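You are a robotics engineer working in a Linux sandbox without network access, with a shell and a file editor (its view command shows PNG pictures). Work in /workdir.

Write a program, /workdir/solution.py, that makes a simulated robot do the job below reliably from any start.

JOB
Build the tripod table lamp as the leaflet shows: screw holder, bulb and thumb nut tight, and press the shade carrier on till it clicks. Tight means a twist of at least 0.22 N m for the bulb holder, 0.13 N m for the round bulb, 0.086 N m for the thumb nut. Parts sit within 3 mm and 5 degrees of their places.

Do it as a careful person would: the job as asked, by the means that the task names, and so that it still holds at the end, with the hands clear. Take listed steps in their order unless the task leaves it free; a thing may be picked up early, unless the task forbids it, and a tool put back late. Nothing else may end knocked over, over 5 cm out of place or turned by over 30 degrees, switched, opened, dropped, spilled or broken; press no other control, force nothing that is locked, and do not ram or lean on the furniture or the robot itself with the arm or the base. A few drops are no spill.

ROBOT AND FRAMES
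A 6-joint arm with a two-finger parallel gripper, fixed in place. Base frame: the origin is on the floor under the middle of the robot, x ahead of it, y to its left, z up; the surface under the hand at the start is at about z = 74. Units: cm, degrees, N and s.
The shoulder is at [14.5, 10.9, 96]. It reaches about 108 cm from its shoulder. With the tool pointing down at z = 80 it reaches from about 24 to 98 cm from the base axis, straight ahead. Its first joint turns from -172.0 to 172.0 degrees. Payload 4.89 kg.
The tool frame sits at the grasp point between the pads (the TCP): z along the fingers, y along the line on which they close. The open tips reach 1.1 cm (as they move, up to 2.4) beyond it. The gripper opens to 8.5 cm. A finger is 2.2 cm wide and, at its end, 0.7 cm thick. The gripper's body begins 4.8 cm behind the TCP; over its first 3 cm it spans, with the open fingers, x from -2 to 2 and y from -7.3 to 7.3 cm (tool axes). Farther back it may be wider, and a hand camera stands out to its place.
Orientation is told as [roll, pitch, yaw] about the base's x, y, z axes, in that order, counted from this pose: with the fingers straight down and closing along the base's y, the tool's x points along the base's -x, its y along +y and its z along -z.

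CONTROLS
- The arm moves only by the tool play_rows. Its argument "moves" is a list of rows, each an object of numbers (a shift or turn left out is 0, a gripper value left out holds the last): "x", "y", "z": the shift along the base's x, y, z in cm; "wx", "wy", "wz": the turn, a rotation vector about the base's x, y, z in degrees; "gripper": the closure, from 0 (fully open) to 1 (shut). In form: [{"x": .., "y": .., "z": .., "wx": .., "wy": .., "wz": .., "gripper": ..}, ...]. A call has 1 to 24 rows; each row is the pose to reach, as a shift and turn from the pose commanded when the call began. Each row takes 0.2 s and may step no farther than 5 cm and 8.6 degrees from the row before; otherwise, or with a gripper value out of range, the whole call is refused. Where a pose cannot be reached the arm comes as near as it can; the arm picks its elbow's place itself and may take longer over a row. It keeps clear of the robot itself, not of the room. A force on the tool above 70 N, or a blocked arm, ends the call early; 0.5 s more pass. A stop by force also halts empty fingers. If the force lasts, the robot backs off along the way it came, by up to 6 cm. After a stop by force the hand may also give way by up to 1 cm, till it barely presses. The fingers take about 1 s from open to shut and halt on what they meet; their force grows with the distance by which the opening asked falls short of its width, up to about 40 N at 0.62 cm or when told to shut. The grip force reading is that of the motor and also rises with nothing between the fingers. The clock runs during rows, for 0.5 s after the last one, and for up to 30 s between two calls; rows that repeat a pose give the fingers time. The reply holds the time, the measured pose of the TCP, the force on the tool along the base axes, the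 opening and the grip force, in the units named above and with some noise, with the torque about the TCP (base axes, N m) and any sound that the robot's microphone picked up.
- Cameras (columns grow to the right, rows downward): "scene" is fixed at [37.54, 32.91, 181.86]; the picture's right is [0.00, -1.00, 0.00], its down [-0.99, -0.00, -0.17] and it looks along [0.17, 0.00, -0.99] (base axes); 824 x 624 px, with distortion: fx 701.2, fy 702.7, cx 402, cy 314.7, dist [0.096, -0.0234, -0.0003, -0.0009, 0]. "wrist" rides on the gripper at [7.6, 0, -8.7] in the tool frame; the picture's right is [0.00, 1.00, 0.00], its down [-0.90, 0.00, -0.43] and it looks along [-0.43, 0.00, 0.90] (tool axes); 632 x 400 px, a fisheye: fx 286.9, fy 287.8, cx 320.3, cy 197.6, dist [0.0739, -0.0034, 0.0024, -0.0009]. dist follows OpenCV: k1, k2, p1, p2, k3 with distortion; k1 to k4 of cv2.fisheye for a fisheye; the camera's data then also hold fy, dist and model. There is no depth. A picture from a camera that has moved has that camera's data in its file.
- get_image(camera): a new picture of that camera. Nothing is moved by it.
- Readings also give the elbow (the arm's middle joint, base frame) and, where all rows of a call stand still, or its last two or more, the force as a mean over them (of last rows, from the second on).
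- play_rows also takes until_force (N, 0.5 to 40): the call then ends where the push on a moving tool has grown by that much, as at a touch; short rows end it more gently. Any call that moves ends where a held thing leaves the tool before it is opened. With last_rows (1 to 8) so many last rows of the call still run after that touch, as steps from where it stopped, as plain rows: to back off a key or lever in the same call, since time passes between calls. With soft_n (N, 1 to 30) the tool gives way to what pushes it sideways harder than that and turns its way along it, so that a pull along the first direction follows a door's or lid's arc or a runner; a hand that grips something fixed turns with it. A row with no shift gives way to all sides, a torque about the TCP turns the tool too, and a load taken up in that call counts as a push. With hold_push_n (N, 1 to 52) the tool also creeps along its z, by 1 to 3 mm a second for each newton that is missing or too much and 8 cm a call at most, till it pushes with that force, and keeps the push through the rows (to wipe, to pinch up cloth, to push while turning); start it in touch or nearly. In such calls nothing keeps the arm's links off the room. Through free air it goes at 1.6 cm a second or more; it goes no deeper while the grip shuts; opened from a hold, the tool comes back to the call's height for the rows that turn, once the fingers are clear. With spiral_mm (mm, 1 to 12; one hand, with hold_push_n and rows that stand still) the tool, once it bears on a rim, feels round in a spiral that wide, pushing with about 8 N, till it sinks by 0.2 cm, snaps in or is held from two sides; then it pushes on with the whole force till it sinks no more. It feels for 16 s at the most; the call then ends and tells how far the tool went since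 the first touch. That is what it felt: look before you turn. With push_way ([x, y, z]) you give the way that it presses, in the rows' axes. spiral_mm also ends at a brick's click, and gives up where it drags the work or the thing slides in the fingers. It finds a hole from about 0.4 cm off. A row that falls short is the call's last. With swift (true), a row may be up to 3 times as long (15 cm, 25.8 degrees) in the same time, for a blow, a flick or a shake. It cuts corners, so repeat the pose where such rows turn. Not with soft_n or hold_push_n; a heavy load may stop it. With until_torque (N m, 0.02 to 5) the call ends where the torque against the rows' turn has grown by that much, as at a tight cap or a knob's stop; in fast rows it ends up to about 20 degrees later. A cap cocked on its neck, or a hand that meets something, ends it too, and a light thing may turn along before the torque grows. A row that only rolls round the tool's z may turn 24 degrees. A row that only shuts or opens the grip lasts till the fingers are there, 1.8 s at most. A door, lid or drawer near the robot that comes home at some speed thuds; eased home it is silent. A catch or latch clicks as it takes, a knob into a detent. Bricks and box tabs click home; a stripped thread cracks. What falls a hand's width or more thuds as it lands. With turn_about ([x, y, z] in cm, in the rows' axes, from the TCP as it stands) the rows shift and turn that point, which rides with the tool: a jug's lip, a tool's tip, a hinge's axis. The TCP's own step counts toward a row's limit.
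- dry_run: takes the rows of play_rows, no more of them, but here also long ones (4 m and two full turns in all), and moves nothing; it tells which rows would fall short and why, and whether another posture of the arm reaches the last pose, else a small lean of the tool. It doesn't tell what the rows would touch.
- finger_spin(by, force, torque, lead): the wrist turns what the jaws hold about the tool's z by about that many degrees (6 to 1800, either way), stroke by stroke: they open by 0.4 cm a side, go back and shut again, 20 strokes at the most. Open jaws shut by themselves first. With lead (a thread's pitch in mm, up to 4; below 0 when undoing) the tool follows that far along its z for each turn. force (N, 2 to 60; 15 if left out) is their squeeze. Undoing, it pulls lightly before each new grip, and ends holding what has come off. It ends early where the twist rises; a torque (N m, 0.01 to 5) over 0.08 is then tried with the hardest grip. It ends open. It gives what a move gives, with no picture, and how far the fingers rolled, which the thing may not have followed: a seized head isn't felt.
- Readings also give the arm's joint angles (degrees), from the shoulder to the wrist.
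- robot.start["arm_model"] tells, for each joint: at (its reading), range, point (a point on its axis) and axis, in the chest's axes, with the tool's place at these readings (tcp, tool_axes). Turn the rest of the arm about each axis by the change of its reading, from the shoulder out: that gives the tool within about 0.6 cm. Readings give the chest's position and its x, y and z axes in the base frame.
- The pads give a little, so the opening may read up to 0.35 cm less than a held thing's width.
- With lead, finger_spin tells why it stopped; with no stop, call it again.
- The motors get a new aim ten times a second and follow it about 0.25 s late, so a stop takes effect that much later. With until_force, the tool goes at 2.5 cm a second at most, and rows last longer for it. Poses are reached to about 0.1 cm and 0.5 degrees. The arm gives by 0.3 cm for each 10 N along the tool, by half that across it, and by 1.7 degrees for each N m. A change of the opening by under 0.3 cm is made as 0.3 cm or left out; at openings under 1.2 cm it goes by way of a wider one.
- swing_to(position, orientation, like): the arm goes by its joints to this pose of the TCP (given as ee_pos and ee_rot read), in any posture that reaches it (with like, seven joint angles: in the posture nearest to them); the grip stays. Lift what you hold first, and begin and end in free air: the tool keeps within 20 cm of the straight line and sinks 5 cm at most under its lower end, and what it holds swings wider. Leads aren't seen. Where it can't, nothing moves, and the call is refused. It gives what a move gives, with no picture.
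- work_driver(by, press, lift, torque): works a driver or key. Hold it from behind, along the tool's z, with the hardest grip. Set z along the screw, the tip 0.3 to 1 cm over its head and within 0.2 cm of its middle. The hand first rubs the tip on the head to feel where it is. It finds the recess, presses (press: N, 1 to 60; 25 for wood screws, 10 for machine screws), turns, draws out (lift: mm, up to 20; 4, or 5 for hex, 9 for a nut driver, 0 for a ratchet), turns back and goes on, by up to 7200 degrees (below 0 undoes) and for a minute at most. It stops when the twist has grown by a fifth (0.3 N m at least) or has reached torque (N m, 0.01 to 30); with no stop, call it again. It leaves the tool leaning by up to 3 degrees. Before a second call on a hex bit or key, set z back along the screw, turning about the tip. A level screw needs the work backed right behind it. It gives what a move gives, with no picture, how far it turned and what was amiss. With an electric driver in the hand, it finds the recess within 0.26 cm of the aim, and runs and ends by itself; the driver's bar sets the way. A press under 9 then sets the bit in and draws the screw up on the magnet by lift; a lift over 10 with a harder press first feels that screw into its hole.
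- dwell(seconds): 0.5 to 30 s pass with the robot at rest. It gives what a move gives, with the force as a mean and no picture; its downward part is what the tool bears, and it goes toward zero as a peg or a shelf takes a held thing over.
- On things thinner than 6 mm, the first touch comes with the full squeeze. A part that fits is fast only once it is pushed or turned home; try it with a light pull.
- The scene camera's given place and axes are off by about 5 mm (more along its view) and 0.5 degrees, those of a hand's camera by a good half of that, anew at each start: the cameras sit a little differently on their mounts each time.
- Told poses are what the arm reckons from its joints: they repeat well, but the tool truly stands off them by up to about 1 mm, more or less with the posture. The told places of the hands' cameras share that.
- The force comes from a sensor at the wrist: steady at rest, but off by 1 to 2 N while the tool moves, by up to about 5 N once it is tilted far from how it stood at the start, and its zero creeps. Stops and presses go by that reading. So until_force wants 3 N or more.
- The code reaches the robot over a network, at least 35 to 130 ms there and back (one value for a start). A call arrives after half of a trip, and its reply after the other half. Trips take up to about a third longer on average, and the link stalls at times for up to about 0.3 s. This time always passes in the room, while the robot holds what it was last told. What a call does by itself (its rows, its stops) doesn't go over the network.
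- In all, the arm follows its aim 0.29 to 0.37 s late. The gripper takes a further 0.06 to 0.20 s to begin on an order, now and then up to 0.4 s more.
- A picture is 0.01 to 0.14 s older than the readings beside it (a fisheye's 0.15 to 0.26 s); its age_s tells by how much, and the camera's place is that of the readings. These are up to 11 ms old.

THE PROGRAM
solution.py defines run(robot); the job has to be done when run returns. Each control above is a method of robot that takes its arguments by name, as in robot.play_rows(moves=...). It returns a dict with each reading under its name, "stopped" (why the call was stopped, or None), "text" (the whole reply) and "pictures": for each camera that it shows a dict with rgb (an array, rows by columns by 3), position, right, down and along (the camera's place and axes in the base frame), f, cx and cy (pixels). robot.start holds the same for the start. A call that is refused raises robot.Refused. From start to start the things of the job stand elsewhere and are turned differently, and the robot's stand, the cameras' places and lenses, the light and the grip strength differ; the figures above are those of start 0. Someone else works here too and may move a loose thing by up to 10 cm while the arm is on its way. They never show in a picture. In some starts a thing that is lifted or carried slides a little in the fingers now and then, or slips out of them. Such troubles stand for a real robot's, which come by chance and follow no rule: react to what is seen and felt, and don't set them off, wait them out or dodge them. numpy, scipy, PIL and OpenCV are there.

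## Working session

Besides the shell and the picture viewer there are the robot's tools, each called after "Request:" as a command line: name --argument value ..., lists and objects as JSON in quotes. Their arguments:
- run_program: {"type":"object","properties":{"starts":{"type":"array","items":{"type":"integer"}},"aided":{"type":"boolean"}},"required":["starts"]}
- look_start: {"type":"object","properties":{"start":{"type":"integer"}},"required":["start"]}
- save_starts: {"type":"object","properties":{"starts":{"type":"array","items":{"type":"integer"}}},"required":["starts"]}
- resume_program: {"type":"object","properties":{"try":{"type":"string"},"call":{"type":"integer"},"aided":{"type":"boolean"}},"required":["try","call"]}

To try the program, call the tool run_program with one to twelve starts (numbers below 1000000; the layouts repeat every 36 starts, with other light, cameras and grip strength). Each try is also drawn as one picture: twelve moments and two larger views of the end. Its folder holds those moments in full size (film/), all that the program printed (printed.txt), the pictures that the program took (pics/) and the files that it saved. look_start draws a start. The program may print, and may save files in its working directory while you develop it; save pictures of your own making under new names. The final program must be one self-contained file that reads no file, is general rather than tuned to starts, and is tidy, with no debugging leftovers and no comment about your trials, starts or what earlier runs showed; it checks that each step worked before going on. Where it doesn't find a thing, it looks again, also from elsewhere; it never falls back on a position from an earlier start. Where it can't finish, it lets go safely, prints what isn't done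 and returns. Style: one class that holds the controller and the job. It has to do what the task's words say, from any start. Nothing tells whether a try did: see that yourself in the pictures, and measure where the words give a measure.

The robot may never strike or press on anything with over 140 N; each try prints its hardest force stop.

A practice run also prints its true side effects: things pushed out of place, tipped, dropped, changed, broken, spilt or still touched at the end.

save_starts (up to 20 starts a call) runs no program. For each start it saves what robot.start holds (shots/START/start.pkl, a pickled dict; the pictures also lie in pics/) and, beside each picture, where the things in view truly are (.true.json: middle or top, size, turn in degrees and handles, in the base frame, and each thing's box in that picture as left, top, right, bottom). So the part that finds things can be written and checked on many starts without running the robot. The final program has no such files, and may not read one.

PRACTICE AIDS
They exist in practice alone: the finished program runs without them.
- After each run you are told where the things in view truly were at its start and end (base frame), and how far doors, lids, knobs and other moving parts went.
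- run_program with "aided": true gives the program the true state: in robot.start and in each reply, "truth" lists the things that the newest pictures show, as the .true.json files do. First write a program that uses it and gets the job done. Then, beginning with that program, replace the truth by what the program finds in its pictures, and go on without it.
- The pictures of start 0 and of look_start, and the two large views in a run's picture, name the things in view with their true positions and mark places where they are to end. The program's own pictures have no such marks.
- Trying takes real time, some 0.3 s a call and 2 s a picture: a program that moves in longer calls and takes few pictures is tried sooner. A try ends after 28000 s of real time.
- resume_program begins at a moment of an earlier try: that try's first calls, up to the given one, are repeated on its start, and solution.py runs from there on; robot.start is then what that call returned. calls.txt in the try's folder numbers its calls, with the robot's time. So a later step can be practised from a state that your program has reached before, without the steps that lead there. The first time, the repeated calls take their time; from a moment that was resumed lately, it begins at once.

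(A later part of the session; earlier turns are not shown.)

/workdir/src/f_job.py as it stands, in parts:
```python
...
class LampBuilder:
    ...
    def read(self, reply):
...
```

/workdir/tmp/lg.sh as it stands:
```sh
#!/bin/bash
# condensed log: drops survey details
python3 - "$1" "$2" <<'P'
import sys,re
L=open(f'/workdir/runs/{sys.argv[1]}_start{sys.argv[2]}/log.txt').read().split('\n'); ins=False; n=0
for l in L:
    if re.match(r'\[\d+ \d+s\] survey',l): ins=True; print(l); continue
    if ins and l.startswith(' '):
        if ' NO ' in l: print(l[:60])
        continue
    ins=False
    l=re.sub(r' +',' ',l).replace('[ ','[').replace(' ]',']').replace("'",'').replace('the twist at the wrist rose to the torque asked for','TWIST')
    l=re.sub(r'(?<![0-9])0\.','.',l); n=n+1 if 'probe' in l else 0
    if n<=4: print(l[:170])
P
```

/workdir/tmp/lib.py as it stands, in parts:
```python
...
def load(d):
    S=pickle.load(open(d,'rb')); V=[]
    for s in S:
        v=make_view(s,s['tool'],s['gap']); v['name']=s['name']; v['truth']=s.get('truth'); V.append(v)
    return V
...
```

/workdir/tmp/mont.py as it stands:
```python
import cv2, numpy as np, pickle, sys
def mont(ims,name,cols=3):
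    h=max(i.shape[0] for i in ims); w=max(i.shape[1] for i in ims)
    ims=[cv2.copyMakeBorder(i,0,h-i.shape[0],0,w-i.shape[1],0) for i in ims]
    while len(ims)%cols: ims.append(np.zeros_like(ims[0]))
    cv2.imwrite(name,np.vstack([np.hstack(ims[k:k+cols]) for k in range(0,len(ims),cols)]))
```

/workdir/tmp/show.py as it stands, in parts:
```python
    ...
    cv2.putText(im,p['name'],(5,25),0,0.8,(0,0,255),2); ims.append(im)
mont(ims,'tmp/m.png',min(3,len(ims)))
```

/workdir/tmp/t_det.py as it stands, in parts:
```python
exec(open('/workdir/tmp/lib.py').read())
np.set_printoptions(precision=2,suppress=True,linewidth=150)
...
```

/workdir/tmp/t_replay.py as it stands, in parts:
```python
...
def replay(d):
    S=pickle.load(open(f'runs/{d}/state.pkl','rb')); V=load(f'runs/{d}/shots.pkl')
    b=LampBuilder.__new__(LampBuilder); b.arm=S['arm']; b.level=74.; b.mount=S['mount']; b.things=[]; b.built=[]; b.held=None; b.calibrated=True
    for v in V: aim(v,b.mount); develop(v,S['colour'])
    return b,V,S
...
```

```bash
cd /workdir && for s in 10 24; do tmp/lg.sh 036 $s | grep -v "refit foot.* OK\|held gap\|insert\|refit .* OK .[89]\|fit_leg" | cut -c1-200; echo; done
```

```text
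[0 0s] survey
 [63 113s] pick leg [67. 48. 75.] cost .30 q [33. 67. 39. 81. 107. -32.]
 [76 154s] hold leg 22 .22 -> .86 (77) in tool [-.02 .12 -.01 -.1 .9 .05] err [-.13 .14 .01] tilt 179.0/0
 [82 162s] touch h 1.43 of 1.30 F [-1.8, .5, 4.4]
 [83] play_rows {stopped: stopped in row 3: it sank and bears again, or is held from two sides; the commanded pose is now the measured one, the tool went since the first 
 [84 171s] spiral [.03 .03 .18 .56 -.42 -.63] F [-2.1, .1, 2.7]
 [88 176s] carry_foot 1.3
 [88 176s] pick foot [18. 70. 74.] cost .00 q [70. 34. 79. 114. 90. -4.]
 [106 205s] pick leg [54. 63. 75.] cost .30 q [49. 65. 43. 89. 113. -48.]
 [118 230s] hold leg 27 .37 -> .89 (75) in tool [.06 .11 .14 .03 1.54 -.03] err [.02 -.12 .12] tilt 178.5/4
 [125 240s] touch h 1.43 of 1.30 F [-1.4, 3.0, .1]
 [126] play_rows {the tool went since the first touch: [.83, .48, -.07]} gap 1.2
 [127 258s] spiral [1.07 .28 1.38 -.33 -.22 -.89] F [-2.1, 4.0, 2.8]
 [128] play_rows {the tool went since the first touch: [-.02, .04, -.01]} gap 1.2
 [129 276s] spiral [1.04 .34 1.37 -.5 -.37 -.87] F [-1.8, 2.5, 2.8]
Trouble: the leg doesnt go on.
[130 278s] survey
 [169 352s] relay leg
 [169 352s] set_down
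 [172 360s] hold leg 41 .95 -> .98 (83) in tool [-.07 . .14 -.06 2.77 .06] err [-.09 .04 .3] tilt 87.7/96
Trouble: there is no room to fit the leg.
[178 369s] survey
 [221 452s] pick leg [54. 63. 75.] cost .30 q [49. 65. 43. 89. 113. -48.]
 [236 483s] hold leg 58 .22 -> .70 (82) in tool [.87 .12 .14 .26 1.01 -.26] err [.29 -.17 .26] tilt 179.2/1
 [243 492s] touch h 1.58 of 1.30 F [-1.4, 1.2, -1.0]
 [244] play_rows {stopped: stopped in row 3: it sank and bears again, or is held from two sides; the commanded pose is now the measured one, the tool went since the first
 [245 498s] spiral [.21 -.01 .38 .53 .78 .14] F [-1.7, 2.1, -1.4]
 [249 503s] refit leg [59] OK .71 moved [-.09 -.02 -.01 .59 .27 .36] err [-.08 -.13 .04] tilt 179.3/0
 [249 503s] carry_foot 1.3
 [249 503s] pick foot [17. 70. 74.] cost .00 q [70. 34. 80. 114. 90. 52.]
 [269 545s] pick leg [56. 50. 75.] cost .30 q [38. 56. 59. 88. 102. -22.]
 [282 569s] hold leg 63 .70 -> .87 (71) in tool [.07 .05 -.06 -.01 -1.06 -.01] err [-.04 .02 .03] tilt 179.2/0
 [289 578s] touch h 1.66 of 1.30 F [-.5, .1, 3.8]
 [290] play_rows {stopped: stopped in row 3: it sank and bears again, or is held from two sides; the commanded pose is now the measured one, the tool went since the first
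 [291 587s] spiral [.18 .28 .42 .04 -.19 -.33] F [-1.0, -.8, 2.4]
 [295 591s] refit leg [64] OK .73 moved [-.02 .06 -. -.32 .05 .8] err [-.17 -.01 .04] tilt 179.7/0
[295 591s] choose_site
 [295 591s] pick bulb [42. 32. 74.] cost .00 q [36. 36. 99. 112. 105. -31.]
 [309 617s] hold bulb 66 .22 -> .92 (81) in tool [-.48 -.26 -.3 2.39 -2.01 -1.77] err [.01 .02 .09] tilt 3.9/4
 [316 629s] touch h .18 of 1.60 F [-.4, -.8, 2.6]
 [320 634s] carry_foot 1.3
 [320 634s] pick foot [17. 70. 74.] cost .00 q [70. 34. 80. 114. 90. -3.]
[338 664s] fit hub
 [338 664s] pick hub [45. 52. 74.] cost .00 q [41. 39. 98. 137. 90. 1.]
 [352 690s] hold hub 71 .37 -> .62 (117) in tool [.02 .1 -.1 -.01 -.07 .01] err [-.17 -.06 .18] tilt .2/0
 [359 701s] touch h 1.97 of 3.20 F [-.8, .6, .0]
 [360] play_rows {stopped: stopped in row 3: it sank and bears again, or is held from two sides; the commanded pose is now the measured one, the tool went since the first
 [361 707s] spiral [.04 .01 .24 .07 -.01 -.05] F [-.7, -.7, -.3]
[363 711s] fit holder
 [363 711s] pick holder [29. 60. 74.] cost .00 q [57. 37. 98. 136. 90. -3.]
 [367 717s] refit holder [72] OK .78 moved [.02 .04 . . . .] err [-.05 .07 -.02] tilt .0/0
 [377 732s] hold holder 73 .62 -> .87 (108) in tool [.11 .12 -.14 .01 -.03 .01] err [-.19 -.13 .15] tilt .3/0
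 [383 741s] touch h .95 of .80 F [-.4, -.1, .4]
 [384] play_rows {stopped: stopped in row 3: it sank and bears again, or is held from two sides; the commanded pose is now the measured one, the tool went since the first
 [385 747s] spiral [-.07 -.04 .35 -.3 -.03 -.02] F [-.2, -.4, -.9]
 [389 752s] centre [-.15 -.14 .21 .72 .3 .]
 [389 752s] screw holder
 [390] finger_spin {fingers rolled: 819.0, strokes: 7} gap 6.65
 [391] finger_spin {stopped: TWIST, fingers rolled: 237.0, strokes: 6} gap 6.65
 [391 864s] tighten holder .33
 [400 878s] twist -.004 q6 -40 F [.2, .3, .2]
 [407 886s] twist .163 q6 -30 F [.1, -.1, -.4]
 [412 891s] twist .218 q6 -28 F [-.4, 1.2, -.4]
 [417 897s] twist .220 q6 -26 F [-.7, .1, .2]
 [422 902s] twist .292 q6 -24 F [-.1, -1.7, -.2]
 [427 908s] twist .295 q6 -23 F [-.7, -.6, -.2]
 [432 913s] twist .302 q6 -20 F [-.9, -.2, -.3]
 [437 919s] twist .370 q6 -18 F [.1, -.9, .7]
[439 923s] fit bulb
 [439 923s] pick bulb [57. 36. 74.] cost .00 q [23. 33. 101. 134. 90. -49.]
 [455 954s] hold bulb 75 .50 -> .75 (85) in tool [-.03 .06 -.14 .32 -.57 .] err [-.09 -.05 .1] tilt .7/0
 [458 959s] touch h .08 of .70 F [3.3, 1.1, .4]
 [462 965s] centre [-.05 . .09 .64 -.63 .1]
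 [462 965s] screw bulb
 [463] finger_spin {fingers rolled: 1050.0, strokes: 7} gap 5.45
 [464] finger_spin {stopped: TWIST, fingers rolled: 8.0, strokes: 2} gap 5.45
 [464 1058s] tighten bulb .21
 [473 1070s] twist .010 q6 -40 F [-.5, -.6, -.2]
 [483 1082s] twist .138 q6 -26 F [-.1, -.5, -.4]
 [488 1087s] twist .152 q6 -24 F [.1, -.7, -.1]
 [493 1093s] twist .158 q6 -22 F [-.3, -.6, -.3]
 [498 1098s] twist .195 q6 -20 F [.1, -.4, .0]
 [503 1104s] twist .178 q6 -18 F [-.5, -.6, .2]
 [508 1109s] twist .198 q6 -16 F [-.1, .0, .1]
 [513 1115s] twist .165 q6 -14 F [.0, -.4, -.2]
 [518 1120s] twist .240 q6 -12 F [.4, -.5, -.6]
[520 1124s] fit carrier
 [520 1124s] pick carrier [41. 45. 77.] cost .00 q [31. 29. 138. 191. 79. 149.]
 [537 1163s] hold carrier 77 .41 -> .79 (326) in tool [.04 .07 .18 -.56 .05 -.92] err [-.19 -.24 -.01] tilt .9/1
 [541 1170s] hold carrier 78 .71 -> .82 (307) in tool [. -.07 .05 -.72 -.27 -.28] err [-.19 -.18 -.] tilt .2/0
Trouble: the carrier slipped out of the fingers.
[548 1179s] survey
Trouble: a move ended short (stopped in row 10: the held thing left the tool; the commanded pose is now the measured one).
[549 1183s] survey
  [592 1262s] refit foot ['90', '91', '92', '79', '89'] NO 0
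[592 1262s] fit carrier
Trouble: the carrier wasnt found.
[592 1262s] survey
[631 1345s] fit carrier
Trouble: the carrier wasnt found.
[631 1345s] survey
[673 1438s] fit carrier
Trouble: the carrier wasnt found.
[673 1438s] withdraw
Not done: carrier, shade, nut.
real 679 s cpu 71 s mem 335 MB


[0 0s] survey
 [60 112s] pick leg [60. 66. 75.] cost .15 q [35. 57. 76. 158. 67. 141.]
 [77 163s] hold leg 21 .51 -> .85 (73) in tool [-.01 .08 .07 1.06 .01 .29] err [-.03 .15 -.02] tilt .4/180
 [83 171s] touch h 1.43 of 1.30 F [1.9, 1.2, 2.5]
 [84] play_rows {stopped: stopped in row 3: it sank and bears again, or is held from two sides; the commanded pose is now the measured one, the tool went since the first 
 [85 178s] spiral [.13 .05 .18 .3 .6 .28] F [1.6, 1.1, .7]
 [89 182s] refit leg [22] OK .79 moved [-.06 .11 .06 .42 -.42 2.73] err [-.1 .18 .] tilt .6/180
 [89 182s] carry_foot 1.3
 [89 182s] pick foot [49. 77. 74.] cost .00 q [52. 62. 29. 91. 90. 22.]
 [107 211s] pick leg [72. 54. 75.] cost .15 q [24. 57. 75. 157. 67. 140.]
 [123 243s] hold leg 26 .69 -> .81 (72) in tool [-.04 .04 .08 .56 1.01 .39] err [.1 .09 -.01] tilt .6/180
 [130 253s] touch h 1.39 of 1.30 F [2.1, .6, 1.8]
 [131] play_rows {stopped: stopped in row 3: it sank and bears again, or is held from two sides; the commanded pose is now the measured one, the tool went since the first
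 [132 258s] spiral [.1 -.04 .22 .71 -.65 .35] F [1.9, -.2, .8]
 [136 263s] refit leg [27] OK .69 moved [.07 .07 .05 -.88 -.53 1.61] err [.04 .1 .03] tilt 1.0/180
 [136 263s] carry_foot 1.3
 [136 263s] pick foot [49. 77. 74.] cost .00 q [52. 62. 29. 91. 90. 59.]
 [153 294s] pick leg [69. 62. 75.] cost .30 q [31. 60. 66. 151. 72. 146.]
 [169 329s] hold leg 31 .76 -> .84 (66) in tool [. .05 .06 .1 -.34 -.14] err [.1 .05 -.06] tilt .4/180
 [176 338s] touch h 1.44 of 1.30 F [2.1, .6, 2.4]
 [177] play_rows {stopped: stopped in row 3: it sank and bears again, or is held from two sides; the commanded pose is now the measured one, the tool went since the first
 [178 346s] spiral [.18 -.01 .21 -.1 -.5 -.52] F [1.7, .9, .7]
 [182 351s] refit leg [32] OK .78 moved [.22 .12 .04 -.33 -.7 .47] err [.17 .18 .02] tilt .8/180
[182 351s] choose_site
 [182 351s] relay bulb
 [182 351s] pick bulb [89. 66. 74.] cost 1.50 q [28. 80. 23. 129. 75. 21.]
 [186 359s] refit bulb [33] OK .71 moved [-.06 -.12 .12 .21 -.82 -1.36] err [-.2 -.04 .03] tilt 73.0/74
 [191 368s] set_down
 [194 372s] hold bulb 34 .69 -> .81 (67) in tool [-.1 -.03 .17 .02 .2 .01] err [-.05 .06 -.06] tilt 71.8/72
 [200 381s] refit bulb [35] OK .78 moved [-.06 -.06 .11 .1 -.38 -.17] err [-.17 -.05 .04] tilt 72.6/73
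 [200 381s] pick bulb [65. 55. 75.] cost .00 q [38. 48. 93. 167. 101. -159.]
 [216 411s] hold bulb 37 .29 -> .80 (85) in tool [.13 .08 .1 .05 -.67 .01] err [.05 .01 .04] tilt .8/2
 [219 416s] touch h 1.63 of 1.60 F [1.8, .4, 1.6]
 [220] play_rows {stopped: stopped in row 3: it sank and bears again, or is held from two sides; the commanded pose is now the measured one, the tool went since the first
 [221 431s] spiral [-.59 .19 1.28 .19 .03 -.15] F [1.3, .3, -.4]
 [222] play_rows {stopped: stopped in row 3: it sank and bears again, or is held from two sides; the commanded pose is now the measured one, the tool went since the first
 [223 437s] spiral [-.55 -. -.02 .4 -.55 -.21] F [1.1, .1, -.1]
 [227 442s] refit bulb [38] OK .78 moved [-.61 -.02 .17 .09 1.24 .04] err [.63 .09 -.18] tilt 1.2/25
 [227 442s] carry_foot 1.3
 [227 442s] pick foot [52. 64. 74.] cost .00 q [45. 45. 61. 106. 90. -3.]
[245 470s] fit hub
 [245 470s] pick hub [38. 65. 74.] cost .00 q [54. 47. 82. 129. 90. -6.]
 [258 491s] hold hub 42 .38 -> .60 (115) in tool [. .11 .01 -.01 -.07 .] err [-.11 .07 -.07] tilt .1/0
 [265 502s] touch h 2.09 of 3.20 F [.1, .4, -.5]
 [266] play_rows {stopped: stopped in row 3: it sank and bears again, or is held from two sides; the commanded pose is now the measured one, the tool went since the first
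 [267 508s] spiral [.01 -.05 .23 -.02 .03 -.15] F [-.1, .3, -1.4]
[269 512s] fit holder
 [269 512s] pick holder [44. 49. 74.] cost .00 q [39. 35. 103. 138. 90. -1.]
 [273 517s] refit holder [43] OK .69 moved [.01 .03 . . . .] err [-.08 .05 -.02] tilt .0/0
 [283 532s] hold holder 44 .58 -> .89 (117) in tool [.06 .1 -. -. -.03 .01] err [-.15 -.03 -.01] tilt .2/0
 [286 537s] touch h .77 of .80 F [.3, 1.1, -.4]
 [287] play_rows {stopped: stopped in row 3: it sank and bears again, or is held from two sides; the commanded pose is now the measured one, the tool went since the first
 [288 542s] spiral [-.04 -.01 .33 .01 .13 -.01] F [.0, .4, -1.8]
 [292 546s] centre [-.27 .01 .01 .24 -.48 -.]
 [292 546s] screw holder
 [293] finger_spin {fingers rolled: 775.0, strokes: 7} gap 6.52
 [294] finger_spin {stopped: TWIST, fingers rolled: 321.0, strokes: 5} gap 6.6
 [294 661s] tighten holder .33
 [303 672s] twist -.014 q6 -40 F [.5, -.2, -1.1]
 [312 682s] twist .235 q6 -25 F [-.8, -.1, -.6]
 [317 687s] twist .275 q6 -23 F [-.4, .0, -.9]
 [322 693s] twist .307 q6 -21 F [.4, -.5, -1.0]
 [327 698s] twist .397 q6 -19 F [-.1, -.4, -1.0]
[329 702s] fit bulb
 [329 702s] pick bulb [64. 44. 74.] cost .00 q [26. 43. 82. 125. 90. 59.]
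 [334 712s] refit bulb [45] OK .58 moved [-.56 -.13 . . . .] err [.61 -.01 -.35] tilt .0/25
 [344 728s] hold bulb 46 .35 -> .47 (83) in tool [.05 .04 -.11 .28 .3 -.] err [.07 .67 -.17] tilt .4/24
 [349 736s] touch h .43 of .70 F [.9, 1.0, -.2]
 [350] play_rows {stopped: stopped in row 3: it sank and bears again, or is held from two sides; the commanded pose is now the measured one, the tool went since the first
 [351 746s] spiral [.63 .65 -2.18 -2.35 .52 .95] F [-.6, .1, -1.9]
 [354 750s] centre [-.11 -.19 .05 1.86 -.3 .08]
 [354 750s] screw bulb
 [355] finger_spin {stopped: the grip shut on nothing, heard: thud, thud, fingers rolled: 160.0, strokes: 2} gap .0
Trouble: the bulb doesnt screw on (the grip shut on nothing).
[357 778s] survey
  [397 849s] refit stand ['55', '54', '53', '48', '56'] NO 0
[397 849s] fit bulb
 [401 859s] refit bulb [60] NO .15 moved [. . . -. . .] err [15.5 18.99 19.68] tilt .0/74
Trouble: the bulb isnt where it was.
[401 859s] survey
[444 939s] fit bulb
 [448 948s] refit bulb [75] NO .17 moved [. . . . . .] err [15.51 19.03 19.63] tilt .0/74
Trouble: the bulb isnt where it was.
[448 948s] survey
[488 1019s] fit bulb
 [492 1028s] refit bulb [89] NO .19 moved [. . . . . -.] err [15.51 19.02 19.64] tilt .0/74
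Trouble: the bulb isnt where it was.
[492 1028s] survey
  [535 1107s] refit foot ['100', '99', '98', '91', '101'] NO
[535 1107s] fit bulb
 [539 1118s] refit bulb [104] NO .11 moved [. . . -. -. .] err [15.54 19.05 19.7] tilt .0/74
Trouble: the bulb isnt where it was.
[539 1118s] withdraw
Not done: bulb, carrier, shade, nut.
real 511 s cpu 46 s mem 317 MB
```

```bash
cd /workdir && sed -n '538,552p' runs/036_start10/calls.txt | cut -c1-260; cat tmp/show.py | head -20; python3 - <<'E'
exec(open('/workdir/tmp/lib.py').read())
ims=[]
for d,ks in (('036_start10',(27,41,58,66,78,79)),('036_start24',(37,38,45))):
    S=pickle.load(open(f'runs/{d}/shots.pkl','rb'))
    for k in ks:
        s=S[k]; im=np.asarray(s['rgb'],np.uint8)[:,:,::-1].copy(); cv2.putText(im,str(k),(5,25),0,.8,(0,0,255),2); ims.append(im)
mont(ims,'tmp/m.png',3)
E
```

```text
538 1164.7 s play_rows
539 1168.6 s play_rows
540 1169.7 s dwell
541 1169.8 s get_image
542 1171.2 s play_rows
543 1172.3 s play_rows
544 1173.5 s play_rows
545 1174.7 s play_rows
546 1175.9 s play_rows
547 1177.0 s play_rows
548 1179.0 s play_rows
549 1182.8 s play_rows
550 1185.0 s play_rows
551 1187.3 s play_rows
552 1188.4 s dwell
from mont import *
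import glob
d=sorted(glob.glob('runs/*/shots.pkl'))[-1] if sys.argv[1]=='-' else glob.glob(f'runs/{sys.argv[1]}*/shots.pkl')[0]
S=pickle.load(open(d,'rb')); print(d,[p['name'] for p in S])
ims=[]
for i in (eval(sys.argv[2]) if len(sys.argv)>2 else range(len(S))):
    p=S[i]; im=p['rgb'][:,:,::-1].copy()
    if im.shape[0]>400: im=cv2.resize(im,(528,400),interpolation=cv2.INTER_AREA)
    cv2.putText(im,p['name'],(5,25),0,0.8,(0,0,255),2); ims.append(im)
mont(ims,'tmp/m.png',min(3,len(ims)))
```

View /workdir/tmp/m.png

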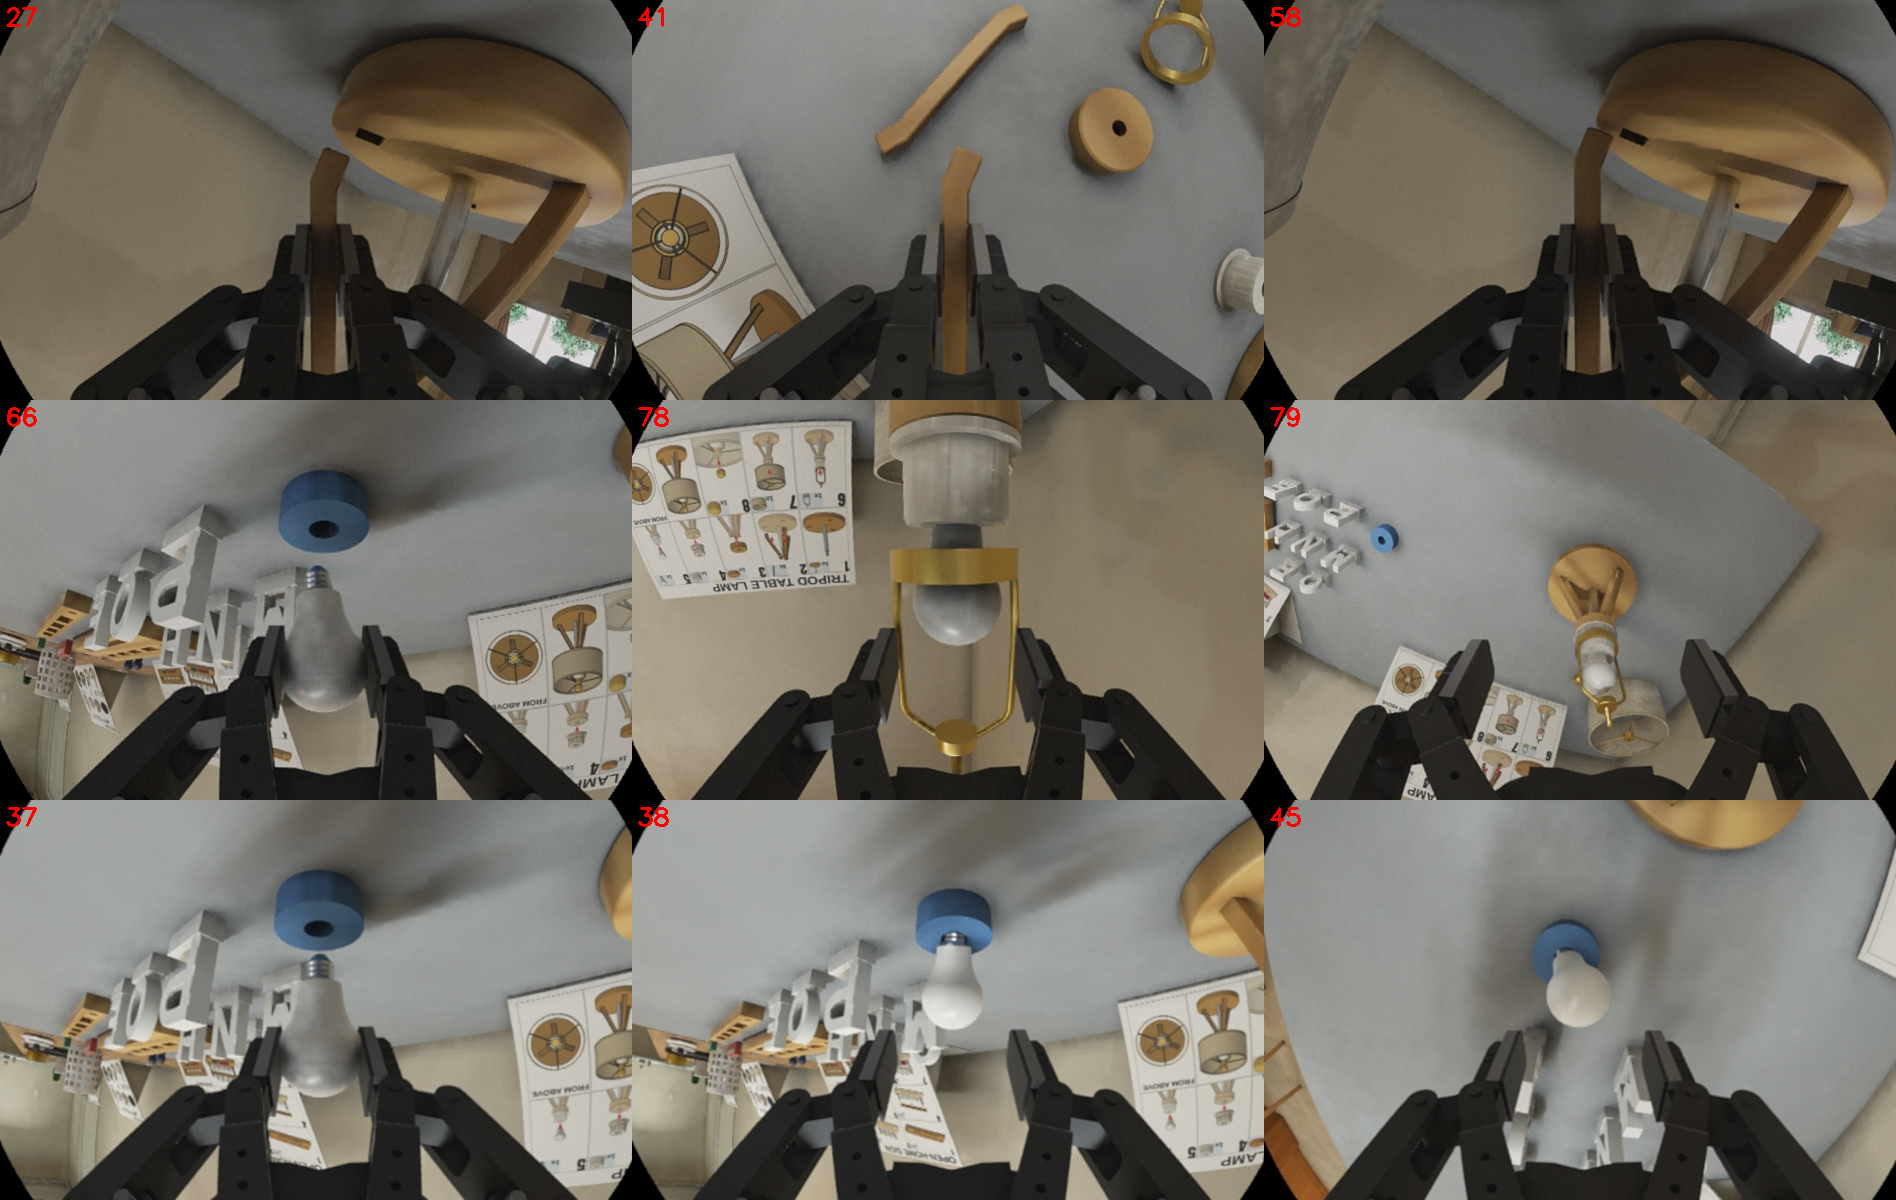

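```bash
cd /workdir && wc -l src/*.py && cat mk.sh && cat tmp/sub.py && cat tmp/simall.sh
```

```text
   96 src/a_base.py
  223 src/b_shapes.py
  393 src/c_vision.py
  163 src/d_arm.py
  111 src/e_grasps.py
  751 src/f_job.py
 1737 total
#!/bin/bash
# ./mk.sh [dev [extra files]] : builds solution.py
cd /workdir; S="src/a_base.py src/b_shapes.py src/c_vision.py src/d_arm.py src/e_grasps.py src/f_job.py"
if [ "$1" = dev ]; then shift; cat $S tmp/x_dev.py "$@" > solution.py; else cat $S > solution.py; fi
python3 -m py_compile solution.py && wc -l solution.py
def sub(p,a,b):
    p=p if '/' in p else {'a':'src/a_base.py','b':'src/b_shapes.py','c':'src/c_vision.py','d':'src/d_arm.py','e':'src/e_grasps.py','f':'src/f_job.py','x':'tmp/x_dev.py'}[p]
    s=open(p).read(); assert s.count(a)>=1,(p,a); open(p,'w').write(s.replace(a,b))
def between(p,a,b,new):
    p=p if '/' in p else {'a':'src/a_base.py','b':'src/b_shapes.py','c':'src/c_vision.py','d':'src/d_arm.py','e':'src/e_grasps.py','f':'src/f_job.py','x':'tmp/x_dev.py'}[p]
    s=open(p).read(); i=s.index(a); j=s.index(b,i+1); open(p,'w').write(s[:i]+new+s[j:])
#!/bin/bash
cd /workdir; export OMP_NUM_THREADS=1 OPENBLAS_NUM_THREADS=1
echo ${@:-$(seq 0 35)} | tr ' ' '\n' | xargs -P2 -I{} sh -c "timeout ${T:-40} python3 tmp/t_sim.py {} 2>&1 | tail -1 | grep . || echo {} timeout" | sort -n
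```

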